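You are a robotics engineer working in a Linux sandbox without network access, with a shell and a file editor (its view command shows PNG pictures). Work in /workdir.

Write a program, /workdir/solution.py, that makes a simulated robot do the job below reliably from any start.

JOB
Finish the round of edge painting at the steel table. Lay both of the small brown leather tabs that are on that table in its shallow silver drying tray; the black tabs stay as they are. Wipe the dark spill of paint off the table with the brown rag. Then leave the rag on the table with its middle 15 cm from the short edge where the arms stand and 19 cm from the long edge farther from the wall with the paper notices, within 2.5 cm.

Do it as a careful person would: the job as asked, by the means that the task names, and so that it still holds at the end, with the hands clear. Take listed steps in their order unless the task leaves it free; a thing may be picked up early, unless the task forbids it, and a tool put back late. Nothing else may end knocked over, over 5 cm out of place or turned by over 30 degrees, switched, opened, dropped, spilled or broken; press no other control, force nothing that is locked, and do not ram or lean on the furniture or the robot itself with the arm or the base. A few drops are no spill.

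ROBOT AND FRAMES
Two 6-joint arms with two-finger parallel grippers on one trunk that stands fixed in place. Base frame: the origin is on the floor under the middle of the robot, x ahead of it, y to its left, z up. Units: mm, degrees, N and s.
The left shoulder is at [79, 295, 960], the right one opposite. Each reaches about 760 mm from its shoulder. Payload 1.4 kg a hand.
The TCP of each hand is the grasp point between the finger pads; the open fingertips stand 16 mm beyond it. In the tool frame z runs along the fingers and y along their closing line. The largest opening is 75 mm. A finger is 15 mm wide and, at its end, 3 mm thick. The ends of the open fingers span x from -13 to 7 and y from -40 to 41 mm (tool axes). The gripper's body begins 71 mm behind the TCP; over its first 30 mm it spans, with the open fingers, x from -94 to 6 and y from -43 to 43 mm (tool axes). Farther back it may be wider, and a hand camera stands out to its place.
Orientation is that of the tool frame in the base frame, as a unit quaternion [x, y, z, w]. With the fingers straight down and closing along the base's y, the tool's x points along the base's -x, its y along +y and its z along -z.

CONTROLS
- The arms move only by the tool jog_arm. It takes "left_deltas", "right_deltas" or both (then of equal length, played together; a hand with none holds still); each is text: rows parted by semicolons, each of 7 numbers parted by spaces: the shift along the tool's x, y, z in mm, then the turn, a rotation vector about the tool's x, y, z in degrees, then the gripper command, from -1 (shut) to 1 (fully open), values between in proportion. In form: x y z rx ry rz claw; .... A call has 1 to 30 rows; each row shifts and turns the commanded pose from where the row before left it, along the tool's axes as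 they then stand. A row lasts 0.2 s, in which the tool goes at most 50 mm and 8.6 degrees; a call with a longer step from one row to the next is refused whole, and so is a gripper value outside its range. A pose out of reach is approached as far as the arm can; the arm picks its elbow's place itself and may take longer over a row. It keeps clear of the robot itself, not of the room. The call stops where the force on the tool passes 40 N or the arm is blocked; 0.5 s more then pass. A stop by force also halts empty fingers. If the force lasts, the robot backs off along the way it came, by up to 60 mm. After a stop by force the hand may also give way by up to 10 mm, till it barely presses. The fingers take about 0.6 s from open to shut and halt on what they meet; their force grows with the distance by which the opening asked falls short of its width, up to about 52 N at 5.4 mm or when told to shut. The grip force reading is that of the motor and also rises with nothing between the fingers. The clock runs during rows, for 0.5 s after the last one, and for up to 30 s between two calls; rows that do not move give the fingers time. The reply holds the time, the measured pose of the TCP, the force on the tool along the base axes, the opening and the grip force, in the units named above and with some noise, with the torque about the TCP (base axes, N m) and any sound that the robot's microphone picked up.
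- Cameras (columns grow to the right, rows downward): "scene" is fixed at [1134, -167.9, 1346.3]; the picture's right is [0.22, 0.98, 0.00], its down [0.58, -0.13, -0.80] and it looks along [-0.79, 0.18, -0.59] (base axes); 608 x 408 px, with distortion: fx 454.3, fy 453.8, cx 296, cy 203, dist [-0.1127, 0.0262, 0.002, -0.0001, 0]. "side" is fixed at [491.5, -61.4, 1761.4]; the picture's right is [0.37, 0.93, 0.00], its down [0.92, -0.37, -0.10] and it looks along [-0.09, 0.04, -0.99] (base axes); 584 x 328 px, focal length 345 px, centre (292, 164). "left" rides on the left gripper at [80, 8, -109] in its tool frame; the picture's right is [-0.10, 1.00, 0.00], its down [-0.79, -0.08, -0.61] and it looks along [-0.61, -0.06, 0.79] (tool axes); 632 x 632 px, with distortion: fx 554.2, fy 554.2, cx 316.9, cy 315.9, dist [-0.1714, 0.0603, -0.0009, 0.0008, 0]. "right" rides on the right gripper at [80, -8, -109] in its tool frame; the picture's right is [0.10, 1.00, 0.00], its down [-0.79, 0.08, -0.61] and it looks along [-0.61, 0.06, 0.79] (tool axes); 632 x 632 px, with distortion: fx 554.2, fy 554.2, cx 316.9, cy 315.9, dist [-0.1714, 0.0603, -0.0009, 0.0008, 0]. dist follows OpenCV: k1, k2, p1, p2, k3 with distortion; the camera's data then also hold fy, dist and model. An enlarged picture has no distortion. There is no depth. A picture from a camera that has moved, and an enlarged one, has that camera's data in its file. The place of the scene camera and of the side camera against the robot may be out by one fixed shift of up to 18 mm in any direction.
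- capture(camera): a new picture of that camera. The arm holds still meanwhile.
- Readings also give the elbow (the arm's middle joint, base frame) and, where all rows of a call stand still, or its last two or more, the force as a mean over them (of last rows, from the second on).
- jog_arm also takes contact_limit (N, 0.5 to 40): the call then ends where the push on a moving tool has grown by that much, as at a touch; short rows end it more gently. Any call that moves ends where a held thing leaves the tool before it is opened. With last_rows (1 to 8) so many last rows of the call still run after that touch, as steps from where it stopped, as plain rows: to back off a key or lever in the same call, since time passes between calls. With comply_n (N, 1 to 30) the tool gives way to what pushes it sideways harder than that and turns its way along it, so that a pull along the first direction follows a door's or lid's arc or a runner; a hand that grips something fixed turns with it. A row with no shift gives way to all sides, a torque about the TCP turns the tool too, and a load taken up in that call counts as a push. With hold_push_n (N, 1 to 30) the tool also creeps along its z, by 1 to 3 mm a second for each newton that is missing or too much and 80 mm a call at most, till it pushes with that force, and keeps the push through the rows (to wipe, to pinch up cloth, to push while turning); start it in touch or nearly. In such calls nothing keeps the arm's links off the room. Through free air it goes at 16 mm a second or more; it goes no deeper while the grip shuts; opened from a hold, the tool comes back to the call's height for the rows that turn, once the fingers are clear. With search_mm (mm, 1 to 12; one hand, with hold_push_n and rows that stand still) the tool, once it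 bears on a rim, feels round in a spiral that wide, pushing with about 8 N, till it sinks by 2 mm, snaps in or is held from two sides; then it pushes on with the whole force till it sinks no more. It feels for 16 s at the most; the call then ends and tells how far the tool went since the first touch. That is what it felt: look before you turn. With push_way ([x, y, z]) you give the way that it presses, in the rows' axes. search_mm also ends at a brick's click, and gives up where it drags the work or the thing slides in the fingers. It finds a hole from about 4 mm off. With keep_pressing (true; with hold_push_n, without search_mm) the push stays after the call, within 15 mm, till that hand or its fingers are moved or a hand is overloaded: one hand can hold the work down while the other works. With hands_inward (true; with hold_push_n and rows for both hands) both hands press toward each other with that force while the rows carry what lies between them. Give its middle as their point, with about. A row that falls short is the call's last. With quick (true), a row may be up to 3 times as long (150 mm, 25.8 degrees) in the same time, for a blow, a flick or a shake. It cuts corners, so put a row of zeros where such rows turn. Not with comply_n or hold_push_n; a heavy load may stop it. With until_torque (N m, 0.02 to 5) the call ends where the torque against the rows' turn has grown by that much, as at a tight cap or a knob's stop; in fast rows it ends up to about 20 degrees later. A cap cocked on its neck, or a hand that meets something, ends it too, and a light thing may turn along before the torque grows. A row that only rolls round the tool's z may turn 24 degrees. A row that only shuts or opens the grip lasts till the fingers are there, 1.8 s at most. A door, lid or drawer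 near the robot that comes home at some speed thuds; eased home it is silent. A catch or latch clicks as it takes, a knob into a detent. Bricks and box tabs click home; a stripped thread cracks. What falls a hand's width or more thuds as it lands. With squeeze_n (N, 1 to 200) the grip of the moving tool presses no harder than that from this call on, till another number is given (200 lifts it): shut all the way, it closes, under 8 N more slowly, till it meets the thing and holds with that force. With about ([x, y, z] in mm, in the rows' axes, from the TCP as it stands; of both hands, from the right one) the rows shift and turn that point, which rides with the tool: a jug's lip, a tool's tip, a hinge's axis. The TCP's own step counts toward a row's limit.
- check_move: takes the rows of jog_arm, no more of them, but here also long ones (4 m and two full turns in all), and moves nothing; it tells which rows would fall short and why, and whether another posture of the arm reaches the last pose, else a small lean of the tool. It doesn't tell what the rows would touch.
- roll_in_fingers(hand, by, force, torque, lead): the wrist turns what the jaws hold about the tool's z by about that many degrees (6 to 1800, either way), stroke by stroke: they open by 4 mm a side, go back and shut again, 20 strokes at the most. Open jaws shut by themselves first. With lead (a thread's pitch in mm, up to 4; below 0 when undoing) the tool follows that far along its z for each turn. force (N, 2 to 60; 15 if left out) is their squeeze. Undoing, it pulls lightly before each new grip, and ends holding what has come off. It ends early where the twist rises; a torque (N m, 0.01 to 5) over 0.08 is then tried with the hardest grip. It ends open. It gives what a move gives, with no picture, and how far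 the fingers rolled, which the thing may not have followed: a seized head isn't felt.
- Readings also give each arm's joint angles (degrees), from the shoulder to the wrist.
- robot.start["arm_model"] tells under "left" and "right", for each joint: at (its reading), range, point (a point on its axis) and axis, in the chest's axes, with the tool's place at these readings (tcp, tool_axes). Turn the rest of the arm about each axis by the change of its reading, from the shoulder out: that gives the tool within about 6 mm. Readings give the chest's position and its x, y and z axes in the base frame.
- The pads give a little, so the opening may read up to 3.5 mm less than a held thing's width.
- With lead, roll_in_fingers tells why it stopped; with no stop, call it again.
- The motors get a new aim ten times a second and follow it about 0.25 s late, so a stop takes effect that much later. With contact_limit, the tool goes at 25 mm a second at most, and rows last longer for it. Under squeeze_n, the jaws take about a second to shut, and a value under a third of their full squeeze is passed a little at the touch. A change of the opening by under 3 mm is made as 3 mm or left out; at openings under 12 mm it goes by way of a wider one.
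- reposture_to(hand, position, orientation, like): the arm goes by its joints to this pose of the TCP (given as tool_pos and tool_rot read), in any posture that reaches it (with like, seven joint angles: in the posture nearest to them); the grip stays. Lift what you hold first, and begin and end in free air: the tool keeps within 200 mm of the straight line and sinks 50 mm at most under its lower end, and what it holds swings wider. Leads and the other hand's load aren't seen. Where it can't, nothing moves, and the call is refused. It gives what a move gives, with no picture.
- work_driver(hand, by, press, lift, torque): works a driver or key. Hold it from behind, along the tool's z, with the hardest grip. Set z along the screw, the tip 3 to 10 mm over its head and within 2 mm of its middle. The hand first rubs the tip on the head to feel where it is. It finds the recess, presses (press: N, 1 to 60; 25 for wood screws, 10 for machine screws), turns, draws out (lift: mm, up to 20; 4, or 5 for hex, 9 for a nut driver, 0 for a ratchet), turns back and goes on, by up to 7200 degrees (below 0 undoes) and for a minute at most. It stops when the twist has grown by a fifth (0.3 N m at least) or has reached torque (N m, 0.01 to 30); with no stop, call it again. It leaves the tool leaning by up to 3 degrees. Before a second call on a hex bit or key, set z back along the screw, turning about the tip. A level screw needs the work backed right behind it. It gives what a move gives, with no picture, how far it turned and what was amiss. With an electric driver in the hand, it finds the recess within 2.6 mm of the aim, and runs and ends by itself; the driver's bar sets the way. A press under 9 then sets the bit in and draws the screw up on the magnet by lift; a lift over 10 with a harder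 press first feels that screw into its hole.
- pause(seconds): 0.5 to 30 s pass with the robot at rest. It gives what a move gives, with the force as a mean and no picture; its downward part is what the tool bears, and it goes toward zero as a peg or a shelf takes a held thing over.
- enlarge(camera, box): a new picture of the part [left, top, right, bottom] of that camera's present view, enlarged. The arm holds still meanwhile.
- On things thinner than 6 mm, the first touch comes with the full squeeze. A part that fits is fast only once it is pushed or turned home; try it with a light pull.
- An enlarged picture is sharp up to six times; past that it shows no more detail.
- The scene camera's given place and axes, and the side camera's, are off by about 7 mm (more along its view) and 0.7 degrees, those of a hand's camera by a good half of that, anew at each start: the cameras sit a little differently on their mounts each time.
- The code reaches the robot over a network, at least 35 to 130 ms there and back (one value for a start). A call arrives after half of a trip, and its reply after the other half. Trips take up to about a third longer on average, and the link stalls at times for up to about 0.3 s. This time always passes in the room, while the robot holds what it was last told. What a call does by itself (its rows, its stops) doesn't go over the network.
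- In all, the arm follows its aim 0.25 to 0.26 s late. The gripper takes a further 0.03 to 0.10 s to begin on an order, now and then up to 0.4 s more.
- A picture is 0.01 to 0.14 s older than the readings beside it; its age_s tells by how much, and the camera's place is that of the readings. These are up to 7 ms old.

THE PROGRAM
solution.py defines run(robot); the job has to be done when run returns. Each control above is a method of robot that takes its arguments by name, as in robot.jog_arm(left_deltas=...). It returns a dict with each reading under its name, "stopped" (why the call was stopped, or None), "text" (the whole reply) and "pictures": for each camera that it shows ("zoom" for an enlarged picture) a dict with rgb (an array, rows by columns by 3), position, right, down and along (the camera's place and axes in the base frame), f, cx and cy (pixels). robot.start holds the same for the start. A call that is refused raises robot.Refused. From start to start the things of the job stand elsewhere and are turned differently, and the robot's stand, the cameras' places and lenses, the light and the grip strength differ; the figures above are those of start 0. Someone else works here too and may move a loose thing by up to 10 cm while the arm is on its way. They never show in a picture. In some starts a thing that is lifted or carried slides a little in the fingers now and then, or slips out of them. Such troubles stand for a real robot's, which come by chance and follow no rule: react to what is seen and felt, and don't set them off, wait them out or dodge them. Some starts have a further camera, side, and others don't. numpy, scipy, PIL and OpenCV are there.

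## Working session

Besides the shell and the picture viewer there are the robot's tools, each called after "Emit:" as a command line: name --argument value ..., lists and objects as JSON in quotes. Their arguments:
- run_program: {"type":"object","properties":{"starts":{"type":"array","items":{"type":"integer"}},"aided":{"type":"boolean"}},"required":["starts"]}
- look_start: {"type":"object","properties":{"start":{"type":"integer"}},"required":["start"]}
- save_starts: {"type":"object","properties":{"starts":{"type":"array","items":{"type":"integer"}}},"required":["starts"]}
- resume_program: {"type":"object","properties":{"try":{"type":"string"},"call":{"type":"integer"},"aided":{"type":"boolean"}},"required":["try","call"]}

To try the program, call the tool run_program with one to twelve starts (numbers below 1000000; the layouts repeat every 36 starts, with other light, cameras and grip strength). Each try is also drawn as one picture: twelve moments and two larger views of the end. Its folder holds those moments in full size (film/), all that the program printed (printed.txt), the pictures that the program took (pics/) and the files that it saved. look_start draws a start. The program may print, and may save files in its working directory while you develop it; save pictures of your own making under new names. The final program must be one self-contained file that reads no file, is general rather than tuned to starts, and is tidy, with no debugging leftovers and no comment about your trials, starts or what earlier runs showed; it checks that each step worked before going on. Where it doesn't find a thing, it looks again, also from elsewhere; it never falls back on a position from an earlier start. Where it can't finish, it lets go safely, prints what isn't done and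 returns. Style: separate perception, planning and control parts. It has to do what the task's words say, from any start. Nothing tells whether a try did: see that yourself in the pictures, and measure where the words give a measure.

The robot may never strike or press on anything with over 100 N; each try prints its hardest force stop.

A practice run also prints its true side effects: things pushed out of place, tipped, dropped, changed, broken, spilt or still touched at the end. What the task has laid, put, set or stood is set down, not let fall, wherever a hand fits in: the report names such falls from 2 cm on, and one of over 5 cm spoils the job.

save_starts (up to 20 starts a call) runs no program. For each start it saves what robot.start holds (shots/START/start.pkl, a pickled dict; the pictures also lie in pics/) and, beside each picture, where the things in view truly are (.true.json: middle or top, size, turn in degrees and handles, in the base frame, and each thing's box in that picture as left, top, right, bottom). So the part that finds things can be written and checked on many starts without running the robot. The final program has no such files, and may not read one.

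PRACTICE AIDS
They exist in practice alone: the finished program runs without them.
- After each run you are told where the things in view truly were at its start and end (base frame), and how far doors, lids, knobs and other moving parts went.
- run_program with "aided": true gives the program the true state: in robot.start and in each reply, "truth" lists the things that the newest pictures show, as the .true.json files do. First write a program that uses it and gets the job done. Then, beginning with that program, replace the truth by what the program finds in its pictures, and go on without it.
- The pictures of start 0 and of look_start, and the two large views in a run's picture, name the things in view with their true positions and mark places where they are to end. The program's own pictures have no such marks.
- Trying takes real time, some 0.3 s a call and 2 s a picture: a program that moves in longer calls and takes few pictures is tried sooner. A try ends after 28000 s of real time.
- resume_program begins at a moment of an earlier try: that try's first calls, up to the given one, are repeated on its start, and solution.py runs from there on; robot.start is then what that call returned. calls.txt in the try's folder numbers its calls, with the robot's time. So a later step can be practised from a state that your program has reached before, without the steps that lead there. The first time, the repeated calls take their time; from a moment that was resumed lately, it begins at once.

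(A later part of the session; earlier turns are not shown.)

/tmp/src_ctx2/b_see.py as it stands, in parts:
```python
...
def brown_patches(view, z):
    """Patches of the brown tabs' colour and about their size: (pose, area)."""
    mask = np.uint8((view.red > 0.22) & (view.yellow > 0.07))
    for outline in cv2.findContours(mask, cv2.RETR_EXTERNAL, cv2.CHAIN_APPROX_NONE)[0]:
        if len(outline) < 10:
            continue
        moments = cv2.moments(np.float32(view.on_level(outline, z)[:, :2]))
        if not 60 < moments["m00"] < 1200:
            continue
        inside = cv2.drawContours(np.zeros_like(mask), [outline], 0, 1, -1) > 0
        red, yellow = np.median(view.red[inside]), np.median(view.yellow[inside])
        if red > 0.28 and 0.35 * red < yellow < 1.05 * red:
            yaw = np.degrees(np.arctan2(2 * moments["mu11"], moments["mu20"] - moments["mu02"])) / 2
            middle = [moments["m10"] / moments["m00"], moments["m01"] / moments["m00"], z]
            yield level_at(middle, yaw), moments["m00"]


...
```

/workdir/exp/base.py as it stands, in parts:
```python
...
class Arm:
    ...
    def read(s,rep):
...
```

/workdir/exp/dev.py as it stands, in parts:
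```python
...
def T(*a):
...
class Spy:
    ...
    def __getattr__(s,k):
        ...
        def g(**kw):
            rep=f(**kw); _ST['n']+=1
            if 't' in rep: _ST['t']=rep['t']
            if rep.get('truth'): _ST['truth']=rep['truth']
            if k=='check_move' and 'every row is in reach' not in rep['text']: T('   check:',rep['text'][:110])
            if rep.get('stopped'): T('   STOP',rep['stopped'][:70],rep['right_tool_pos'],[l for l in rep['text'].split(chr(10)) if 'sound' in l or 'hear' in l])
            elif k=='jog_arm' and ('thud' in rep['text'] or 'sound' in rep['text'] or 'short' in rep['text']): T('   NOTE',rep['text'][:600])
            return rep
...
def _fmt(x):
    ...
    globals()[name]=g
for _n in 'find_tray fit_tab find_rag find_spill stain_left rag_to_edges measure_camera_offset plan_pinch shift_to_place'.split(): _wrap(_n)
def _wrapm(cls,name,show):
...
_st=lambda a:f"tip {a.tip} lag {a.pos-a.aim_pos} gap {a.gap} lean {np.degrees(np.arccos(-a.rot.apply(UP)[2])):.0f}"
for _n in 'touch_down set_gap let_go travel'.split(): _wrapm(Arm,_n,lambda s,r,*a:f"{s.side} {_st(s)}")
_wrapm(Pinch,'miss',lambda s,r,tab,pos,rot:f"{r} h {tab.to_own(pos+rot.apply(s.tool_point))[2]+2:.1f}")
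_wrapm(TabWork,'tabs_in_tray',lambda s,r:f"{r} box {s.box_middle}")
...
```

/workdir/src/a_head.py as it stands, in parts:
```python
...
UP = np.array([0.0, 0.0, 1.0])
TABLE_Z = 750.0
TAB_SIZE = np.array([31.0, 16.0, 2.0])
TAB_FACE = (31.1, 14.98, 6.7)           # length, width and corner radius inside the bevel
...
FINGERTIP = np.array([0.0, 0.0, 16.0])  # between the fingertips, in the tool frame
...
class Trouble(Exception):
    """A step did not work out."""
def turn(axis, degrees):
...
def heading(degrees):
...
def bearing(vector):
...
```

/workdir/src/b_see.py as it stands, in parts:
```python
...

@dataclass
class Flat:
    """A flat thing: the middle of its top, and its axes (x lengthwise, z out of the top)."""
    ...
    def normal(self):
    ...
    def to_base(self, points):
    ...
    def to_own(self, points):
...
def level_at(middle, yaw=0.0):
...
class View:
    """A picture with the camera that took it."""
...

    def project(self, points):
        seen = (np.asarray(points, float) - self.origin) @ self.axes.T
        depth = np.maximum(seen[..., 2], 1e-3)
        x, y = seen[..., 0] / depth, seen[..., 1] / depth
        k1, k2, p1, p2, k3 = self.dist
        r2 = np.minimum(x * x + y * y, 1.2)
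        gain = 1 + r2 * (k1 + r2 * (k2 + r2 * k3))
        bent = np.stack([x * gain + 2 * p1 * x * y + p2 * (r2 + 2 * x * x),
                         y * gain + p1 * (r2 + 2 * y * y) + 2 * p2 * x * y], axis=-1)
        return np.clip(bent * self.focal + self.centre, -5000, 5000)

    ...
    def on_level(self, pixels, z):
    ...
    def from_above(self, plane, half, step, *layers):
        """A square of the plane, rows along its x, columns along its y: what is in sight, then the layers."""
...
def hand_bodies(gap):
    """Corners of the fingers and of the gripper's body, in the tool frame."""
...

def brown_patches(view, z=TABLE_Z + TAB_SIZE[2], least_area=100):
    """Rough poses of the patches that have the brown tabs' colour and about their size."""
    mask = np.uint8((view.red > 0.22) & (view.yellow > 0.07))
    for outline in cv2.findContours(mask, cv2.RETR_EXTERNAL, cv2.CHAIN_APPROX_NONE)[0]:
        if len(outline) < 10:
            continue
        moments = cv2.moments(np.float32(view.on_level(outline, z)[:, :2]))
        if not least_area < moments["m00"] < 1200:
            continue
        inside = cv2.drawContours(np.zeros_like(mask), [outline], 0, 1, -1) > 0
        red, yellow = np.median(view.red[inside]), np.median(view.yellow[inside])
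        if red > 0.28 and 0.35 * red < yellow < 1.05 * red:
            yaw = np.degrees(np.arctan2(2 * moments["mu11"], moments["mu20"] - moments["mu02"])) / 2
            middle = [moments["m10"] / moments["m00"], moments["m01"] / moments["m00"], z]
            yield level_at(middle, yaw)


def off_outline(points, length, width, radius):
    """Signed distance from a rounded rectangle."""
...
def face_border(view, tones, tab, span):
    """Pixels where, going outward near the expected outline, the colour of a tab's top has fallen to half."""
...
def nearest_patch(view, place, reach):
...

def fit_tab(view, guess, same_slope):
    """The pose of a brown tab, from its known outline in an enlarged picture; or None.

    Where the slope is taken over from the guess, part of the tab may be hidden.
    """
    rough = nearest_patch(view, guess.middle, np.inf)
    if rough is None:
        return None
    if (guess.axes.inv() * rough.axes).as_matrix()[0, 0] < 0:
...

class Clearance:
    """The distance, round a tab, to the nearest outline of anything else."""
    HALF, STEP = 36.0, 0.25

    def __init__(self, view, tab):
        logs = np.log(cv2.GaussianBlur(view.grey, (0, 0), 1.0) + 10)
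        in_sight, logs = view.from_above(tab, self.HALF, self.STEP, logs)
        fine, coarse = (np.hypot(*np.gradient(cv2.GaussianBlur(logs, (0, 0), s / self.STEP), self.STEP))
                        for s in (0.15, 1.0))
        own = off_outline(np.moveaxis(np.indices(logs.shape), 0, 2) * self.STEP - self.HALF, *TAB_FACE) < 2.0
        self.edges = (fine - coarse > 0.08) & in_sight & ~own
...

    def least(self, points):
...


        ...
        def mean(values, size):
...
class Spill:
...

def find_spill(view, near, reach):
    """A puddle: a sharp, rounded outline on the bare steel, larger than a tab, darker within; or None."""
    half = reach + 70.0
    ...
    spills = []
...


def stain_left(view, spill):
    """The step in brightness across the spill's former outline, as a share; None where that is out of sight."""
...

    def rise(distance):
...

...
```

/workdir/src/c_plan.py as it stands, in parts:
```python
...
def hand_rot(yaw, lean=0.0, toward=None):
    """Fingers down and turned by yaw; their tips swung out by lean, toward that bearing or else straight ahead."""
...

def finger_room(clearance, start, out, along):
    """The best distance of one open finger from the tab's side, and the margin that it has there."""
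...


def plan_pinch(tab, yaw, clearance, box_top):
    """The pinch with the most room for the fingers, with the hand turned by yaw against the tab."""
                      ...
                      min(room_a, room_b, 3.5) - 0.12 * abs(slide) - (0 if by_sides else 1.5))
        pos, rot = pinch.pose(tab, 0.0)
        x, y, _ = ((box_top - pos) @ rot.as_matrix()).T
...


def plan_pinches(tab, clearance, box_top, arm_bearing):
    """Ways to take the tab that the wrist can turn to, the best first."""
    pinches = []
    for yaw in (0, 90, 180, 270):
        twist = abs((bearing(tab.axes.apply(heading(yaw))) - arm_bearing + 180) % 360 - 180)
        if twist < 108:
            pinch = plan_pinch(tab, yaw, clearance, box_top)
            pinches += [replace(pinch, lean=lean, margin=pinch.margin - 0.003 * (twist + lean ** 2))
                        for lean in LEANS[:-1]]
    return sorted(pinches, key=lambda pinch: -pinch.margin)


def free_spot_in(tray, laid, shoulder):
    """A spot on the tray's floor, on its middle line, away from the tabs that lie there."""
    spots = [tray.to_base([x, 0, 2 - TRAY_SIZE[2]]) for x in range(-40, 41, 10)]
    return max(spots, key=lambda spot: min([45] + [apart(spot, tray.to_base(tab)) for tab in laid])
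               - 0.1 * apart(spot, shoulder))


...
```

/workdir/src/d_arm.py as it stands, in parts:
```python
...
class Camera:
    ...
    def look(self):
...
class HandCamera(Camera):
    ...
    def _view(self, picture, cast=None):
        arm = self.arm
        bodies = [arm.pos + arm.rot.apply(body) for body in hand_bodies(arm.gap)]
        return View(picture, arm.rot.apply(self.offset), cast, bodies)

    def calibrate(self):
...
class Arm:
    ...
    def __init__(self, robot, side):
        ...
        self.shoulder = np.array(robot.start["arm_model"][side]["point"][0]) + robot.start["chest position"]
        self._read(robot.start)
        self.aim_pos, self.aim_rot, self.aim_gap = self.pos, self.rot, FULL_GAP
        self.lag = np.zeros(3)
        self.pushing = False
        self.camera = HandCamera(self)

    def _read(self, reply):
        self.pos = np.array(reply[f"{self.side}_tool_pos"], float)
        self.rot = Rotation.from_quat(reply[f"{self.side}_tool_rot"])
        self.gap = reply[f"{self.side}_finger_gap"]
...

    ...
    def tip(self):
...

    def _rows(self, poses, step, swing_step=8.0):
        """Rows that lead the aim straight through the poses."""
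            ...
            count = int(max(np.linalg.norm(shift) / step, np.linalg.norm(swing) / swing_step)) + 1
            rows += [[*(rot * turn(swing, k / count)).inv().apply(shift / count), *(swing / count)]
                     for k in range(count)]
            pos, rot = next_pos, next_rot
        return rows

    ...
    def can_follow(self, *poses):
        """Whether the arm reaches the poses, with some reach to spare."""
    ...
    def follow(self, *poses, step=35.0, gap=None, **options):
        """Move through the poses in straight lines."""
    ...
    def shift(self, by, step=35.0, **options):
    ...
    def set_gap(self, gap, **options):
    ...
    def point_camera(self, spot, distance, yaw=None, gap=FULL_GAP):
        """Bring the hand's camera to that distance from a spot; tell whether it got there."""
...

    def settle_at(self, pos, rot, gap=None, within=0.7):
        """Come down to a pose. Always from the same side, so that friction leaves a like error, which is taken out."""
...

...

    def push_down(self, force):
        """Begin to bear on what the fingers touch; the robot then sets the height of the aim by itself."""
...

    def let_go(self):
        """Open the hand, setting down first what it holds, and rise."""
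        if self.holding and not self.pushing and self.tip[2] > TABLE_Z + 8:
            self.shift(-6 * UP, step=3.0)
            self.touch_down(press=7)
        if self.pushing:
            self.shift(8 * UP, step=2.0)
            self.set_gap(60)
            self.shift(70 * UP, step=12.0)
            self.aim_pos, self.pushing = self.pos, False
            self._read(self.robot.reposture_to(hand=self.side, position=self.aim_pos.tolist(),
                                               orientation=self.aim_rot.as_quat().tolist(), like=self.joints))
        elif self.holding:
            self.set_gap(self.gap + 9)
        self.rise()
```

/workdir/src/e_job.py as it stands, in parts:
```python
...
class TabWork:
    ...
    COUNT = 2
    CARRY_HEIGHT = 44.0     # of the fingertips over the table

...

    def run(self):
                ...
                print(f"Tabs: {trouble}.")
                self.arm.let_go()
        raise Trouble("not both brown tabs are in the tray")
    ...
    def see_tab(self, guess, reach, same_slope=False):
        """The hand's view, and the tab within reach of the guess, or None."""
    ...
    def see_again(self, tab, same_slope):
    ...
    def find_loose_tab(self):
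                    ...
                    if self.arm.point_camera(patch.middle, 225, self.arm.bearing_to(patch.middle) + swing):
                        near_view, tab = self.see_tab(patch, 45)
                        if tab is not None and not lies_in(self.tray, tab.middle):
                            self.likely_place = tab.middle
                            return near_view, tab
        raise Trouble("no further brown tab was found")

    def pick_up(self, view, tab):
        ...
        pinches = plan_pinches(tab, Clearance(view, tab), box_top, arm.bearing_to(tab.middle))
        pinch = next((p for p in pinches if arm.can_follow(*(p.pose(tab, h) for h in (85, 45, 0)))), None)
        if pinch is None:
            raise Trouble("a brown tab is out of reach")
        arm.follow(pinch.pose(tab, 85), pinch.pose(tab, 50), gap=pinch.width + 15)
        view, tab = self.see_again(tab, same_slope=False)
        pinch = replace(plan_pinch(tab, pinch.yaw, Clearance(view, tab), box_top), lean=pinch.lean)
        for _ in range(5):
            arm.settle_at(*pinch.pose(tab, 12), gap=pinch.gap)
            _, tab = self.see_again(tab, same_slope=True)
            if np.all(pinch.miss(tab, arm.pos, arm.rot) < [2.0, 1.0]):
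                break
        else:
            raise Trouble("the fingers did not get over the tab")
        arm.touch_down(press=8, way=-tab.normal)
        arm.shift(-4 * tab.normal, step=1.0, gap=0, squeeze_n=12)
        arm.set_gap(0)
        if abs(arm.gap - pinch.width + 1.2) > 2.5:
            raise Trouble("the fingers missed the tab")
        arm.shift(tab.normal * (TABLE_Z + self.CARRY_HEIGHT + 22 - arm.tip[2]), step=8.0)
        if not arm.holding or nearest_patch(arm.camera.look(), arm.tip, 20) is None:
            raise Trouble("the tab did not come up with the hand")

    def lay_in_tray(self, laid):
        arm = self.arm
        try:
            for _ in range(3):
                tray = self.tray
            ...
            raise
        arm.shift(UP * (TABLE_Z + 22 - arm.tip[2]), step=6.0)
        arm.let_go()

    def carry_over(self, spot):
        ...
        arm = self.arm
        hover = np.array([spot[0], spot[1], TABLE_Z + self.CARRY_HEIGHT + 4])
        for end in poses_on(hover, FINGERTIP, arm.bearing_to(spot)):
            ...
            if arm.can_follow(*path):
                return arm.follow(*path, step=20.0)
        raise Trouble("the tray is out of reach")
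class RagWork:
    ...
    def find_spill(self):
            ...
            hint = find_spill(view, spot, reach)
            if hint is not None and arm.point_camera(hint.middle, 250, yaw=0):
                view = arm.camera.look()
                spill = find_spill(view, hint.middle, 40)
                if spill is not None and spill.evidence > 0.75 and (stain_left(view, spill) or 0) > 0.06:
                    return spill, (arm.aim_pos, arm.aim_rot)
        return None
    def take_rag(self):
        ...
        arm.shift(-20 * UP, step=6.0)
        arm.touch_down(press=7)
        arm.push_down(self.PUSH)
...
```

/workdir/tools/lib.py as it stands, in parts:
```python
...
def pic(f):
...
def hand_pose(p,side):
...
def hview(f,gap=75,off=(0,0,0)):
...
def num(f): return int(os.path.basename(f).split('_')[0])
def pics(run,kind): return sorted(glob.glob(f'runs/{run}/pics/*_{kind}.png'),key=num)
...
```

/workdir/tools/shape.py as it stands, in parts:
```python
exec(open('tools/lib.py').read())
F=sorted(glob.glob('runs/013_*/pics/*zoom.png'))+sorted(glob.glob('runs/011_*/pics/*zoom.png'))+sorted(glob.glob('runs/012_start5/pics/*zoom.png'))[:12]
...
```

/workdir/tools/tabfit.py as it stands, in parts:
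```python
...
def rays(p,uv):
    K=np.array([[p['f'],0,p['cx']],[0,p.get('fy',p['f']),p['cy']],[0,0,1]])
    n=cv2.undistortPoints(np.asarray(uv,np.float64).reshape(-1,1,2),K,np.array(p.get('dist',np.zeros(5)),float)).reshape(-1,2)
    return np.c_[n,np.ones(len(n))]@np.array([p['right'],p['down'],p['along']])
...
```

View /workdir/view/m.png

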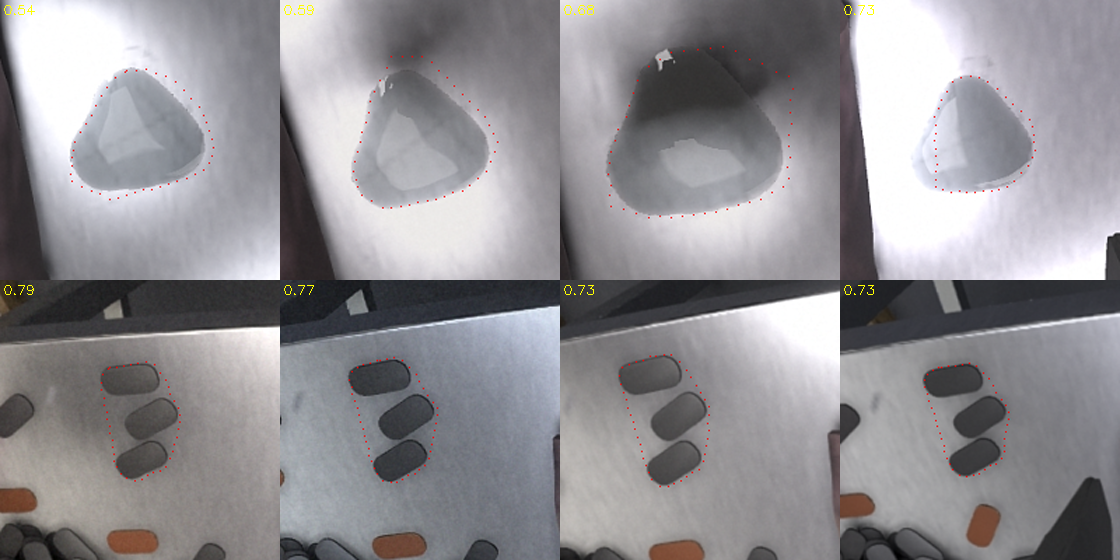

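```bash
cd /workdir && python3 - <<'E'
p='/workdir/src/b_see.py'; s=open(p).read()
a=s.index('def find_spill'); b=s.index('def stain_left')
s=s[:a]+'''def trace_rim(logs, centre):
    """The smooth loop round a centre along which it gets sharply brighter outward, and the share of it that does."""
    ways, radii = np.array([heading(a)[:2] for a in range(0, 360, 4)]), np.arange(12.0, 56.0)

    def ring(farther):
        return map_coordinates(logs, (centre + (radii[:, None, None] + farther) * ways).T, order=1, mode="nearest")

    gain = np.tanh((1.5 * (ring(1.5) - ring(-1.5)) - 0.5 * (ring(4.5) - ring(-4.5))) / 0.05)
    bend = 0.1 * (radii - radii[:, None]) ** 2
    total, sources = np.zeros(len(radii)), []
    for row in np.tile(gain, (3, 1)):
        sources.append((total - bend).argmax(axis=1))
        total = (total - bend).max(axis=1) + row
    track = [total.argmax()]
    for source in sources[:0:-1]:
        track.append(source[track[-1]])
    track = np.array(track[::-1][len(ways):2 * len(ways)])
    return centre + radii[track, None] * ways, np.mean(gain[np.arange(len(ways)), track] > 0.45)


def find_spill(view, near, reach):
    """A puddle: a dark, sharply rimmed patch on the bare steel, with no hard edges in it or about it; or None."""
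    half = reach + 70.0
    plane = level_at([near[0], near[1], TABLE_Z])
    in_sight, logs, red = view.from_above(plane, half, 1.0, np.log(view.grey + 20), view.red)
    fine, coarse = (np.hypot(*np.gradient(cv2.GaussianBlur(logs, (0, 0), s))) for s in (1.0, 3.0))
    foreign = cv2.morphologyEx(np.uint8(~in_sight | (np.abs(red) > 0.08)), cv2.MORPH_OPEN, np.ones((5, 5), np.uint8))
    edges = np.uint8(fine - coarse > 0.008) & (1 - cv2.dilate(foreign, np.ones((13, 13), np.uint8)))
    edges = cv2.morphologyEx(edges, cv2.MORPH_CLOSE, np.ones((5, 5), np.uint8))
    hard = (fine - coarse > 0.05) | (foreign > 0)
    spills = []
    for contour in cv2.findContours(edges, cv2.RETR_EXTERNAL, cv2.CHAIN_APPROX_NONE)[0]:
        (column, row), sides, _ = cv2.minAreaRect(contour)
        if min(sides) < 22 or max(sides) > 120 or np.hypot(row - half, column - half) > reach:
            continue
        line, rimmed = trace_rim(cv2.GaussianBlur(logs, (0, 0), 0.7), np.array([row, column]))
        inside = cv2.fillPoly(np.zeros_like(edges), [np.int32(line[:, ::-1] + 0.5)], 1)
        from_rim = cv2.distanceTransform(1 - inside, cv2.DIST_L2, 3) + cv2.distanceTransform(inside, cv2.DIST_L2, 3)
        about = (from_rim > 4) & ((inside > 0) | (from_rim < 10))
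        if inside.sum() > 900:
            spills.append(Spill(plane.to_base(np.argwhere(inside).mean(axis=0) - half), plane.to_base(line - half),
                                rimmed - 3 * hard[about].mean()))
    return max(spills, key=lambda spill: spill.evidence, default=None)


'''+s[b:]
open(p,'w').write(s)
E
python3 /tmp/t2.py | sed 's/np.float64//g'
```

```text
32 [(0.93), (0.95), (0.96), (0.96), (0.97), (0.98), (0.99), (0.99), (0.99), (0.99), (1.0), (1.0), (1.0), (1.0), (1.0), (1.0), (1.0), (1.0), (1.0), (1.0), (1.0), (1.0), (1.0), (1.0), (1.0), (1.0), (1.0), (1.0), (1.0), (1.0), (1.0), (1.0)]
[((0.93), 'shots/39/pics/000_left.png'), ((0.95), 'runs/015_start5/pics/1156_left.png'), ((0.96), 'runs/015_start0/pics/176_left.png'), ((0.96), 'shots/31/pics/000_left.png'), ((0.97), 'runs/015_start5/pics/1163_left.png'), ((0.98), 'runs/015_start0/pics/179_left.png'), ((0.99), 'shots/10/pics/000_left.png'), ((0.99), 'shots/29/pics/000_left.png')]
[((0.83), 'shots/33/pics/000_left.png'), ((0.73), 'runs/015_start5/pics/1196_left.png'), ((0.7), 'runs/015_start0/pics/200_left.png'), ((0.54), 'shots/11/pics/000_left.png'), ((0.54), 'runs/015_start0/pics/191_left.png'), ((0.51), 'runs/015_start0/pics/203_left.png'), ((0.43), 'runs/015_start5/pics/1193_left.png'), ((0.3), 'runs/015_start5/pics/1247_left.png')]
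```

```bash
cd /workdir && python3 - <<'E'
p='/workdir/src/b_see.py'; s=open(p).read()
a=s.index('def fit_tab'); b=s.index('class Clearance')
s=s[:a]+'''def off_face(tab, view, rays):
    """How far outside the outline of a tab's face the rays meet its plane, as the camera sees it."""
    eye, ways = tab.to_own(view.origin), rays @ tab.axes.as_matrix()
    points = (eye - ways * eye[2] / np.minimum(ways[:, 2:], -0.05))[:, :2]
    off = off_outline(points, *TAB_FACE)
    out = np.c_[[off_outline(points + way, *TAB_FACE) - off for way in np.eye(2) * 0.01]].T / 0.01
    return off * np.sqrt(np.maximum(1 - (out @ eye[:2] / np.linalg.norm(eye)) ** 2, 0.02))


def adjust_tab(tab, view, pixels, slack, same_slope=False):
    """The pose near the given one whose outline best meets the pixels, and how far each of them is off then."""
    rays = view.rays(pixels)

    def pose(v):
        return Flat(tab.middle + v[:3], tab.axes * turn(UP * v[3] if same_slope else v[3:], 1.0))

    fit = least_squares(lambda v: off_face(pose(v), view, rays), np.zeros(4 if same_slope else 6),
                        loss="cauchy", f_scale=slack, max_nfev=40)
    return pose(fit.x), np.abs(fit.fun)


def fit_tab(view, guess, same_slope):
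    """The pose of the brown tab at about the guess, from its known outline in an enlarged picture; or None.

    Where the slope is taken over from the guess, part of the tab may be hidden. Else it may lie at any slope.
    """
    r, g, b = cv2.split(cv2.GaussianBlur(view.rgb, (0, 0), 1.5))
    r, b = r * np.exp(-view.cast[0]), b * np.exp(view.cast[1])
    tones = np.float32(np.dstack([r - b, (r + b) / 2 - g]))     # the second tells the face from its tan bevel
    brown = (view.red > 0.25) & (view.yellow > 0.07)
    if not brown.any():
        return None
    face = np.uint8(brown & (tones > np.median(tones[brown], axis=0) / 2).all(axis=2))
    contours = cv2.findContours(cv2.morphologyEx(face, cv2.MORPH_OPEN, np.ones((5, 5), np.uint8)),
                                cv2.RETR_EXTERNAL, cv2.CHAIN_APPROX_NONE)[0]
    contours = [contour[:, 0] for contour in contours if len(contour) > 120]
    if not contours:
        return None
    pixels = min(contours, key=lambda contour: np.linalg.norm(contour.mean(axis=0) - view.project(guess.middle)))
    pixels = pixels[::len(pixels) // 60]
    starts = [guess]
    if not same_slope:
        starts += [Flat(guess.middle, guess.axes * turn(heading(way), 45)) for way in range(0, 360, 90)]
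    fits = []
    for start in starts:
        tab, _ = adjust_tab(start, view, pixels, 1.0, same_slope)
        for span in (2.5, 1.2, 0.7):
            border = face_border(view, tones, tab, span)
            if len(border) < 50:
                break
            tab, off = adjust_tab(tab, view, border, span / 8, same_slope)
        else:
            if np.sum(off < 0.2) > (70 if same_slope else 90) and tab.normal[2] > -0.2:
                fits.append((np.minimum(off, 0.2).mean() - 0.002 * len(off) - 0.01 * tab.normal[2], tab))
    if not fits:
        return None
    tab = min(fits, key=lambda fit: fit[0])[1]
    flipped = (guess.axes.inv() * tab.axes).as_matrix()[0, 0] < 0
    return Flat(tab.middle, tab.axes * turn(UP, 180 * flipped))


'''+s[b:]
s=s.replace("least_area=100","least_area=60").replace("def brown_patches(view, z=TABLE_Z + TAB_SIZE[2], least_area=60)","def brown_patches(view, z=TABLE_Z + TAB_SIZE[2])").replace("least_area < moments","60 < moments")
open(p,'w').write(s)
E
cat > /tmp/t4.py <<'E'
exec(open('tools/lib.py').read())
import time
for run in('015_start5','015_start0'):
  n=0
  for f in pics(run,'zoom'):
    k=num(f); g=f.replace(f'{k:03d}_zoom',f'{k-1:03d}_right')
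    if not os.path.exists(g) or k>420: continue
    v=hview(g); z=View(pic(f),cast=v.cast); c=z.on_level([z.size/2],754)[0]
    p=nearest_patch(v,c,40)
    if p is None: print(k,'nopatch'); continue
    t0=time.time(); t=fit_tab(z,p,False); dt=time.time()-t0
    h=hand_pose(pic(g),'right')[0][2]
    if t is None: print(k,round(h),None); continue
    t2=fit_tab(z,Flat(p.middle,t.axes),True)
    print(k,round(h),t.middle.round(1),round(bearing(t.axes.apply([1,0,0]))),np.degrees(np.arcsin(t.normal[:2])).round(1),None if t2 is None else (t2.middle-t.middle).round(1),round(dt,1))
E
python3 /tmp/t4.py
```

```text
18 855 [425.9   5.2 757.9] 88 [-4.3 -2.5] [ 0.  0. -0.] 0.1
22 828 [421.7   5.5 758.6] 88 [-4. -3.] [-0. -0.  0.] 0.1
34 785 [419.2   2.8 757.9] 88 [-4.1 -3.1] [-0.  0. -0.] 0.1
45 778 [418.8   2.4 758.6] 88 [-4.  -3.2] [-0.  0. -0.] 0.1
57 788 [419.4   2.8 757.9] 88 [-4.  -3.2] [-0.  0. -0.] 0.1
69 787 [419.5   2.8 758. ] 88 [-4.1 -3.2] [-0. -0.  0.] 0.1
80 784 [419.2   2.5 757.9] 88 [-3.8 -3.2] [ 0.  0. -0.] 0.1
95 856 [426.2   4.9 758. ] 88 [-4.3 -2.3] [-0. -0.  0.] 0.1
111 782 [419.2   2.6 758.1] 88 [-4.  -3.1] [ 0. -0. -0.] 0.1
123 783 [419.1   2.6 758.1] 88 [-4.  -3.2] [-0. -0.  0.] 0.1
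156 853 [ 530.8 -147.4  762.7] 24 [ -4.7 -14.4] [ 0. -0.  0.] 0.1
160 830 [ 529.8 -149.7  759.6] 24 [ -4.8 -14.1] [ 0.  0. -0.] 0.1
171 779 [ 526.  -151.8  759.1] 24 [ -4.8 -14.1] [ 0.  0. -0.] 0.1
217 857 [370.8 -67.  753.7] 73 [-3.9 -1.7] [-0. -0.  0.] 0.1
222 822 [366.9 -65.8 756.7] 73 [-4.1 -2.6] [-0. -0.  0.] 0.1
226 784 [364.6 -68.3 756.3] 73 [-3.8 -2.9] [-0. -0.  0.] 0.2
235 781 None
266 853 [395.9 -31.8 754.5] 61 [-3.4 -2.3] [-0. -0.  0.] 0.1
270 822 [393.5 -31.3 756.9] 61 [-4.2 -2.7] [ 0.  0. -0.] 0.1
277 781 [390.9 -34.3 756.1] 61 [-4.  -2.9] [-0.  0. -0.] 0.1
288 784 [391.4 -34.1 756.7] 61 [-4.1 -2.9] [ 0.  0. -0.] 0.1
320 858 [ 539.2 -165.3  764.2] 5 [-6.5 62. ] [-0. -0.  0.] 0.1
338 855 [ 538.9 -167.6  764.3] 4 [-6.2 62. ] [-0. -0.  0.] 0.1
378 853 [ 537.6 -166.4  765. ] 5 [-6.2 62. ] [ 0.  0. -0.] 0.1
17 858 [404.3  -0.8 755.5] -25 [-1.1 -2.5] [-0. -0.  0.] 0.1
21 825 [406.2   3.7 757.3] -25 [-0.8 -2.6] [ 0. -0. -0.] 0.1
28 781 [406.3   1.3 757. ] -25 [-0.9 -2.5] [ 0. -0. -0.] 0.1
40 784 [406.3   1.4 756.7] -25 [-0.9 -2.6] [-0.  0.  0.] 0.1
52 778 [406.5   1.1 756.9] -25 [-0.9 -2.5] [-0.  0.  0.] 0.1
97 854 [386.7 -76.5 755.2] 88 [-1.3 -1.7] [-0. -0.  0.] 0.1
101 822 [387.4 -74.6 755.4] 88 [-1.2 -1.9] [-0.  0.  0.] 0.1
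113 780 [386.8 -76.4 755. ] 88 [-1.2 -1.8] [ 0.  0. -0.] 0.1
122 780 [386.9 -76.4 754.8] 88 [-1.1 -2. ] [-0. -0.  0.] 0.1
```

```bash
cd /workdir && python3 - <<'E'
p='/workdir/src/c_plan.py'; s=open(p).read()
a=s.index('@dataclass\nclass Pinch'); b=s.index('def finger_room')
s=s[:a]+'''def pinch_axes(tab, yaw):
    """Axes for a hand that is turned by yaw against a tab: y along the closing line, z as upright as that allows."""
    y = tab.axes.apply(heading(yaw + 90))
    x = heading(bearing(y) - 90)
    return Rotation.from_matrix(np.array([x, y, np.cross(x, y)]).T)


@dataclass
class Pinch:
    """A way to take a tab."""
    yaw: float          # of the hand against the tab
    spot: np.ndarray    # of the middle between the fingertips, in the tab's axes
    gap: float
    width: float        # of the tab between the fingers
    margin: float
    lean: float = 0.0

    def way_down(self, tab):
        return pinch_axes(tab, self.yaw).apply(-UP)

    def slant(self, tab):
        """The angle between the ends of the fingers and the tab's face."""
        x, _, z = pinch_axes(tab, self.yaw).inv().apply(tab.normal)
        return self.lean + np.degrees(np.arctan2(x, z))

    def pose(self, tab, height):
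        """The tool's pose with the fingertips this high over the tab's face. Aslant, their lower corners take it."""
        rot = pinch_axes(tab, self.yaw) * hand_rot(0, self.lean)
        corner = FINGERTIP + [np.clip(self.slant(tab) / 4, -8, 3), 0, 0]
        return tab.to_base(self.spot) - height * self.way_down(tab) - rot.apply(corner), rot

    def is_over(self, tab, pos):
        along, across, _ = pinch_axes(tab, self.yaw).inv().apply(pos - self.pose(tab, 0)[0])
        return abs(along) < 2.5 and abs(across) < 1.1


'''+s[b:]
a=s.index('def plan_pinches'); b=s.index('def free_spot_in')
s=s[:a]+'''def plan_pinches(tab, clearance, box_top, arm_bearing):
    """Ways to take the tab that the wrist can turn to, the best first."""
    pinches = []
    for yaw in (0, 90, 180, 270):
        closing = tab.axes.apply(heading(yaw + 90))
        twist = abs((bearing(closing) - 90 - arm_bearing + 180) % 360 - 180)
        roll = np.degrees(np.arcsin(abs(closing[2])))
        if twist > 112 or roll > 35:
            continue
        upright = plan_pinch(tab, yaw, clearance, box_top)
        for lean in range(-18, 31, 6):
            pinch = replace(upright, lean=lean)
            pinch.margin -= 0.001 * (3 * twist + 4 * roll ** 2 + lean ** 2 + 2 * min(abs(pinch.slant(tab)), 30) ** 2)
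            pinches.append(pinch)
    return sorted(pinches, key=lambda pinch: -pinch.margin)


'''+s[b:]
s=s.replace("pos, rot = pinch.pose(tab, 0.0)","pos, rot = pinch.pose(tab, 0)")
open(p,'w').write(s)

p='/workdir/src/b_see.py'; s=open(p).read()
s=s.replace('''    def project(self, points):''','''    def move_camera(self, ...):
    def project(self, points):''') if False else s
open(p,'w').write(s)

p='/workdir/src/d_arm.py'; s=open(p).read()
s=s.replace('''        bodies = [arm.pos + arm.rot.apply(body) for body in hand_bodies(arm.gap)]
        return View(picture, arm.rot.apply(self.offset), cast, bodies)
''','''        righted = {axis: arm.hidden_tilt.apply(picture[axis]) for axis in ("right", "down", "along")}
        righted["position"] = arm.pos + arm.hidden_tilt.apply(picture["position"] - arm.pos)
        bodies = [arm.pos + arm.rot.apply(body) for body in hand_bodies(arm.gap)]
        return View({**picture, **righted}, arm.rot.apply(self.offset), cast, bodies)
''')
s=s.replace('''        self._read(robot.start)
''','''        self.hidden_tilt = Rotation.identity()      # turns the hand as it is read into the hand as it is
        self.levelled = False
        self._read(robot.start)
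''')
s=s.replace('''        self.lag = np.zeros(3)
''','')
s=s.replace('''self.rot = Rotation.from_quat(reply[f"{self.side}_tool_rot"])''','''self.rot = self.hidden_tilt * Rotation.from_quat(reply[f"{self.side}_tool_rot"])''')
s=s.replace('''    def _rows(self''','''    def level_by(self, normal):
        """Learn the hand's hidden tilt from the normal that its camera tells for a level thing."""
        self.hidden_tilt, self.levelled = Rotation.align_vectors([UP], [normal])[0], True
        self.rot, self.aim_rot = self.hidden_tilt * self.rot, self.hidden_tilt * self.aim_rot

    def _rows(self''')
s=s.replace('''            rows += [[*(rot * turn(swing, k / count)).inv().apply(shift / count), *(swing / count)]
                     for k in range(count)]
''','''            as_read = [self.hidden_tilt.inv() * rot * turn(swing, k / count) for k in range(count)]
            rows += [[*axes.inv().apply(shift / count), *(swing / count)] for axes in as_read]
''')
a=s.index('    def settle_at'); b=s.index('    def push_down')
s=s[:a]+'''    def sink_to(self, pos, way=-UP, step=3.0, press=8.0, within=np.inf):
        """Go down a line to a place in small steps, each of which steers back onto the line.

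        Tells whether something held the hand up, so that it fell behind its aim by a further `press`.
        """
        free = (self.aim_pos - self.pos) @ way
        for _ in range(int((pos - self.pos) @ way / step) + 14):
            ahead = (pos - self.pos) @ way
            aside = pos - self.pos - ahead * way
            if ahead < 0.5 and np.linalg.norm(aside) < within:
                break
            self.shift(0.8 * aside + way * np.clip(ahead + 0.5, 0.3, step), step=3.5)
            if (self.aim_pos - self.pos) @ way > free + press:
                return True
        return False

    def touch_down(self):
        if not self.sink_to(self.pos + UP * (TABLE_Z - 12 - self.tip[2])):
            raise Trouble(f"the {self.side} hand felt nothing under it")

'''+s[b:]
a=s.index('    def let_go')
s=s[:a]+'''    def let_go(self):
        """Open the hand, setting down first what it holds, and rise."""
        if self.pushing:
            self.shift(8 * UP, step=2.0)
            self.set_gap(60)
            self.shift(70 * UP, step=12.0)
            self.aim_pos, self.pushing = self.pos, False
            as_read = (self.hidden_tilt.inv() * self.aim_rot).as_quat()
            self._read(self.robot.reposture_to(hand=self.side, position=self.pos.tolist(),
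                                               orientation=as_read.tolist(), like=self.joints))
        elif self.holding:
            if self.pos[2] - self.aim_pos[2] < 10:
                self.shift(-UP * (self.aim_pos[2] - self.pos[2] + 14), step=4.0)
                self.sink_to(self.pos + UP * (TABLE_Z - 6 - self.tip[2]))
            self.set_gap(self.gap + 9)
        self.rise()


'''
open(p,'w').write(s)

p='/workdir/src/e_job.py'; s=open(p).read()
s=s.replace("CARRY_HEIGHT = 44.0 ","CARRY_HEIGHT = 40.0 ")
s=s.replace('''                        near_view, tab = self.see_tab(patch, 45)
''','''                        near_view, tab = self.see_tab(patch, 45)
                        if tab is not None and not self.arm.levelled and tab.normal[2] > np.cos(np.radians(9)):
                            self.arm.level_by(tab.normal)
                            near_view, tab = self.see_tab(tab, 25)
''')
a=s.index('        pinch = next((p for p'); b=s.index('    def lay_in_tray')
s=s[:a]+'''        pinch = next((p for p in pinches if arm.can_follow(*(p.pose(tab, h) for h in (85, 45, 0)))), None)
        if pinch is None:
            raise Trouble("a brown tab is out of reach")
        arm.follow(pinch.pose(tab, 85), pinch.pose(tab, 45), gap=pinch.width + 15)
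        view, tab = self.see_again(tab, same_slope=False)
        pinch = replace(plan_pinch(tab, pinch.yaw, Clearance(view, tab), box_top), lean=pinch.lean)
        down = pinch.way_down(tab)
        arm.follow(pinch.pose(tab, 28), step=6.0, gap=pinch.gap)
        for height in (12, 9, 7, 5):
            if arm.sink_to(pinch.pose(tab, height)[0], down, step=4.0, press=12.0, within=0.7):
                raise Trouble("something is in the way over the tab")
            _, tab = self.see_again(tab, same_slope=True)
            if pinch.is_over(tab, arm.pos):
                break
        else:
            raise Trouble("the fingers did not get over the tab")
        touching = arm.sink_to(pinch.pose(tab, -5.5)[0], down)
        arm.shift(4 * down * touching, step=1.0, gap=0, squeeze_n=12)
        arm.set_gap(0)
        if abs(arm.gap - pinch.width + 1.2) > 2.5:
            raise Trouble("the fingers missed the tab")
        arm.shift(-down * (TABLE_Z + self.CARRY_HEIGHT + 6 - arm.tip[2] + arm.pos[2] - arm.aim_pos[2]), step=8.0)
        if not arm.holding or nearest_patch(arm.camera.look(), arm.tip, 20) is None:
            raise Trouble("the tab did not come up with the hand")

'''+s[b:]
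s=s.replace('''        arm.shift(UP * (TABLE_Z + 22 - arm.tip[2]), step=6.0)
        arm.let_go()''','''        arm.let_go()''')
s=s.replace("TABLE_Z + self.CARRY_HEIGHT + 4])","TABLE_Z + self.CARRY_HEIGHT])")
s=s.replace("return arm.follow(*path, step=20.0)","return arm.follow(*path)")
s=s.replace("arm.touch_down(press=7)","arm.touch_down()")
s=s.replace('''            if hint is not None and arm.point_camera(hint.middle, 250, yaw=0):
                view = arm.camera.look()
                spill = find_spill(view, hint.middle, 40)
                if spill is not None and spill.evidence > 0.75 and (stain_left(view, spill) or 0) > 0.06:
''','''            if hint is not None and hint.evidence > 0.6 and arm.point_camera(hint.middle, 280, yaw=0):
                spill = find_spill(arm.camera.look(), hint.middle, 40)
                if spill is not None and spill.evidence > 0.88:
''')
open(p,'w').write(s)

p='/workdir/exp/dev.py'; s=open(p).read()
s=s.replace("'touch_down set_gap let_go travel'.split(): _wrapm(Arm,_n,lambda s,r,*a:f\"{s.side} {_st(s)}\")","'sink_to set_gap let_go travel'.split(): _wrapm(Arm,_n,lambda s,r,*a:f\"{r} {s.side} {_st(s)}\")")
s=s.replace('''_wrapm(Pinch,'miss',lambda s,r,tab,pos,rot:f"{r} h {tab.to_own(pos+rot.apply(s.tool_point))[2]+2:.1f}")''','''_wrapm(Pinch,'is_over',lambda s,r,tab,pos:f"{r} {pinch_axes(tab,s.yaw).inv().apply(pos-s.pose(tab,0)[0])} {_fmt(s)}")''')
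s=s.replace(" plan_pinch shift_to_place"," shift_to_place").replace("T('   check:',rep['text'][:110])","pass")
open(p,'w').write(s)
E
./build.sh exp/dev.py
```

```text
1154 solution.py
```

Emit:
run_program --starts '[5]'

```text
start 5: the program ran to its end; ended at 343 s after 316 calls; force stops 0; side effects: none; picture: runs/016_start5/film.png
truly, at the start (base frame, mm): leather tab middle [367.0, -85.0, 751.0], turned -106.0 degrees; drying tray middle [600.0, -245.0, 758.0], turned 0.0 degrees; leather tab middle [422.0, -15.0, 751.0], turned -90.0 degrees; wiping rag middle [436.0, 143.0, 760.0], its own corners [[357.0, 187.0, 759.0], [362.0, 91.0, 762.0], [510.0, 70.0, 757.0], [502.0, 163.0, 760.0]], 39% lying open; steel table top [930.0, 80.0, 750.0], turned -90.0 degrees; pink paint box flap middle [364.0, -152.0, 807.0], turned to -0.0 degrees (shut 0.0, open 115.0); leather tab middle [340.0, -68.0, 751.0], turned -58.0 degrees; edge paint box middle [360.0, -194.0, 788.0], turned -95.0 degrees; pink box roller middle [358.0, -224.0, 794.0], turned to 0.0 degrees (shut 0.0, open 360.0); leather tab middle [324.0, 7.0, 751.0], turned -88.0 degrees; leather tab middle [346.0, 14.0, 751.0], turned -66.0 degrees; leather tab middle [370.0, 3.0, 751.0], turned -68.0 degrees; round bamboo stand middle [374.0, -198.0, 759.0], turned -90.0 degrees; leather tab middle [419.0, -96.0, 754.0], turned -45.0 degrees; leather tab middle [423.0, -82.0, 753.0], turned -13.0 degrees; leather tab middle [432.0, -75.0, 759.0], turned 2.0 degrees
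truly, at the end (base frame, mm): leather tab middle [615.0, -250.0, 753.0], turned -170.0 degrees; drying tray middle [596.0, -251.0, 758.0], turned 0.0 degrees; leather tab middle [566.0, -253.0, 753.0], turned -170.0 degrees; wiping rag middle [449.0, 280.0, 760.0], its own corners [[376.0, 328.0, 760.0], [373.0, 229.0, 763.0], [519.0, 209.0, 767.0], [516.0, 299.0, 759.0]], 40% lying open; steel table top [930.0, 80.0, 750.0], turned -90.0 degrees; pink box roller middle [358.0, -224.0, 794.0], turned to 0.0 degrees (shut 0.0, open 360.0); edge paint box middle [360.0, -194.0, 788.0], turned -95.0 degrees; round bamboo stand middle [374.0, -198.0, 759.0], turned -90.0 degrees; pink paint box flap middle [364.0, -152.0, 807.0], turned to -0.0 degrees (shut 0.0, open 115.0); leather tab middle [444.0, -136.0, 755.0], turned -35.0 degrees; leather tab middle [460.0, -144.0, 761.0], turned 11.0 degrees; leather tab middle [470.0, -153.0, 753.0], turned 18.0 degrees; leather tab middle [484.0, -164.0, 753.0], turned -30.0 degrees; leather tab middle [425.0, -118.0, 755.0], turned -63.0 degrees; leather tab middle [473.0, -146.0, 759.0], turned -12.0 degrees; leather tab middle [439.0, -123.0, 752.0], turned 10.0 degrees
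truly, parts that move: pink paint box flap turns from 0 (shut) to 115 (open) degrees: -0 at the start, -0 to -0 on the way, -0 at the end; pink box roller turns from 0 (shut) to 360 (open) degrees: 0 at the start, 0 to 0 on the way, 0 at the end
Done.
t 343.2 calls 316
```

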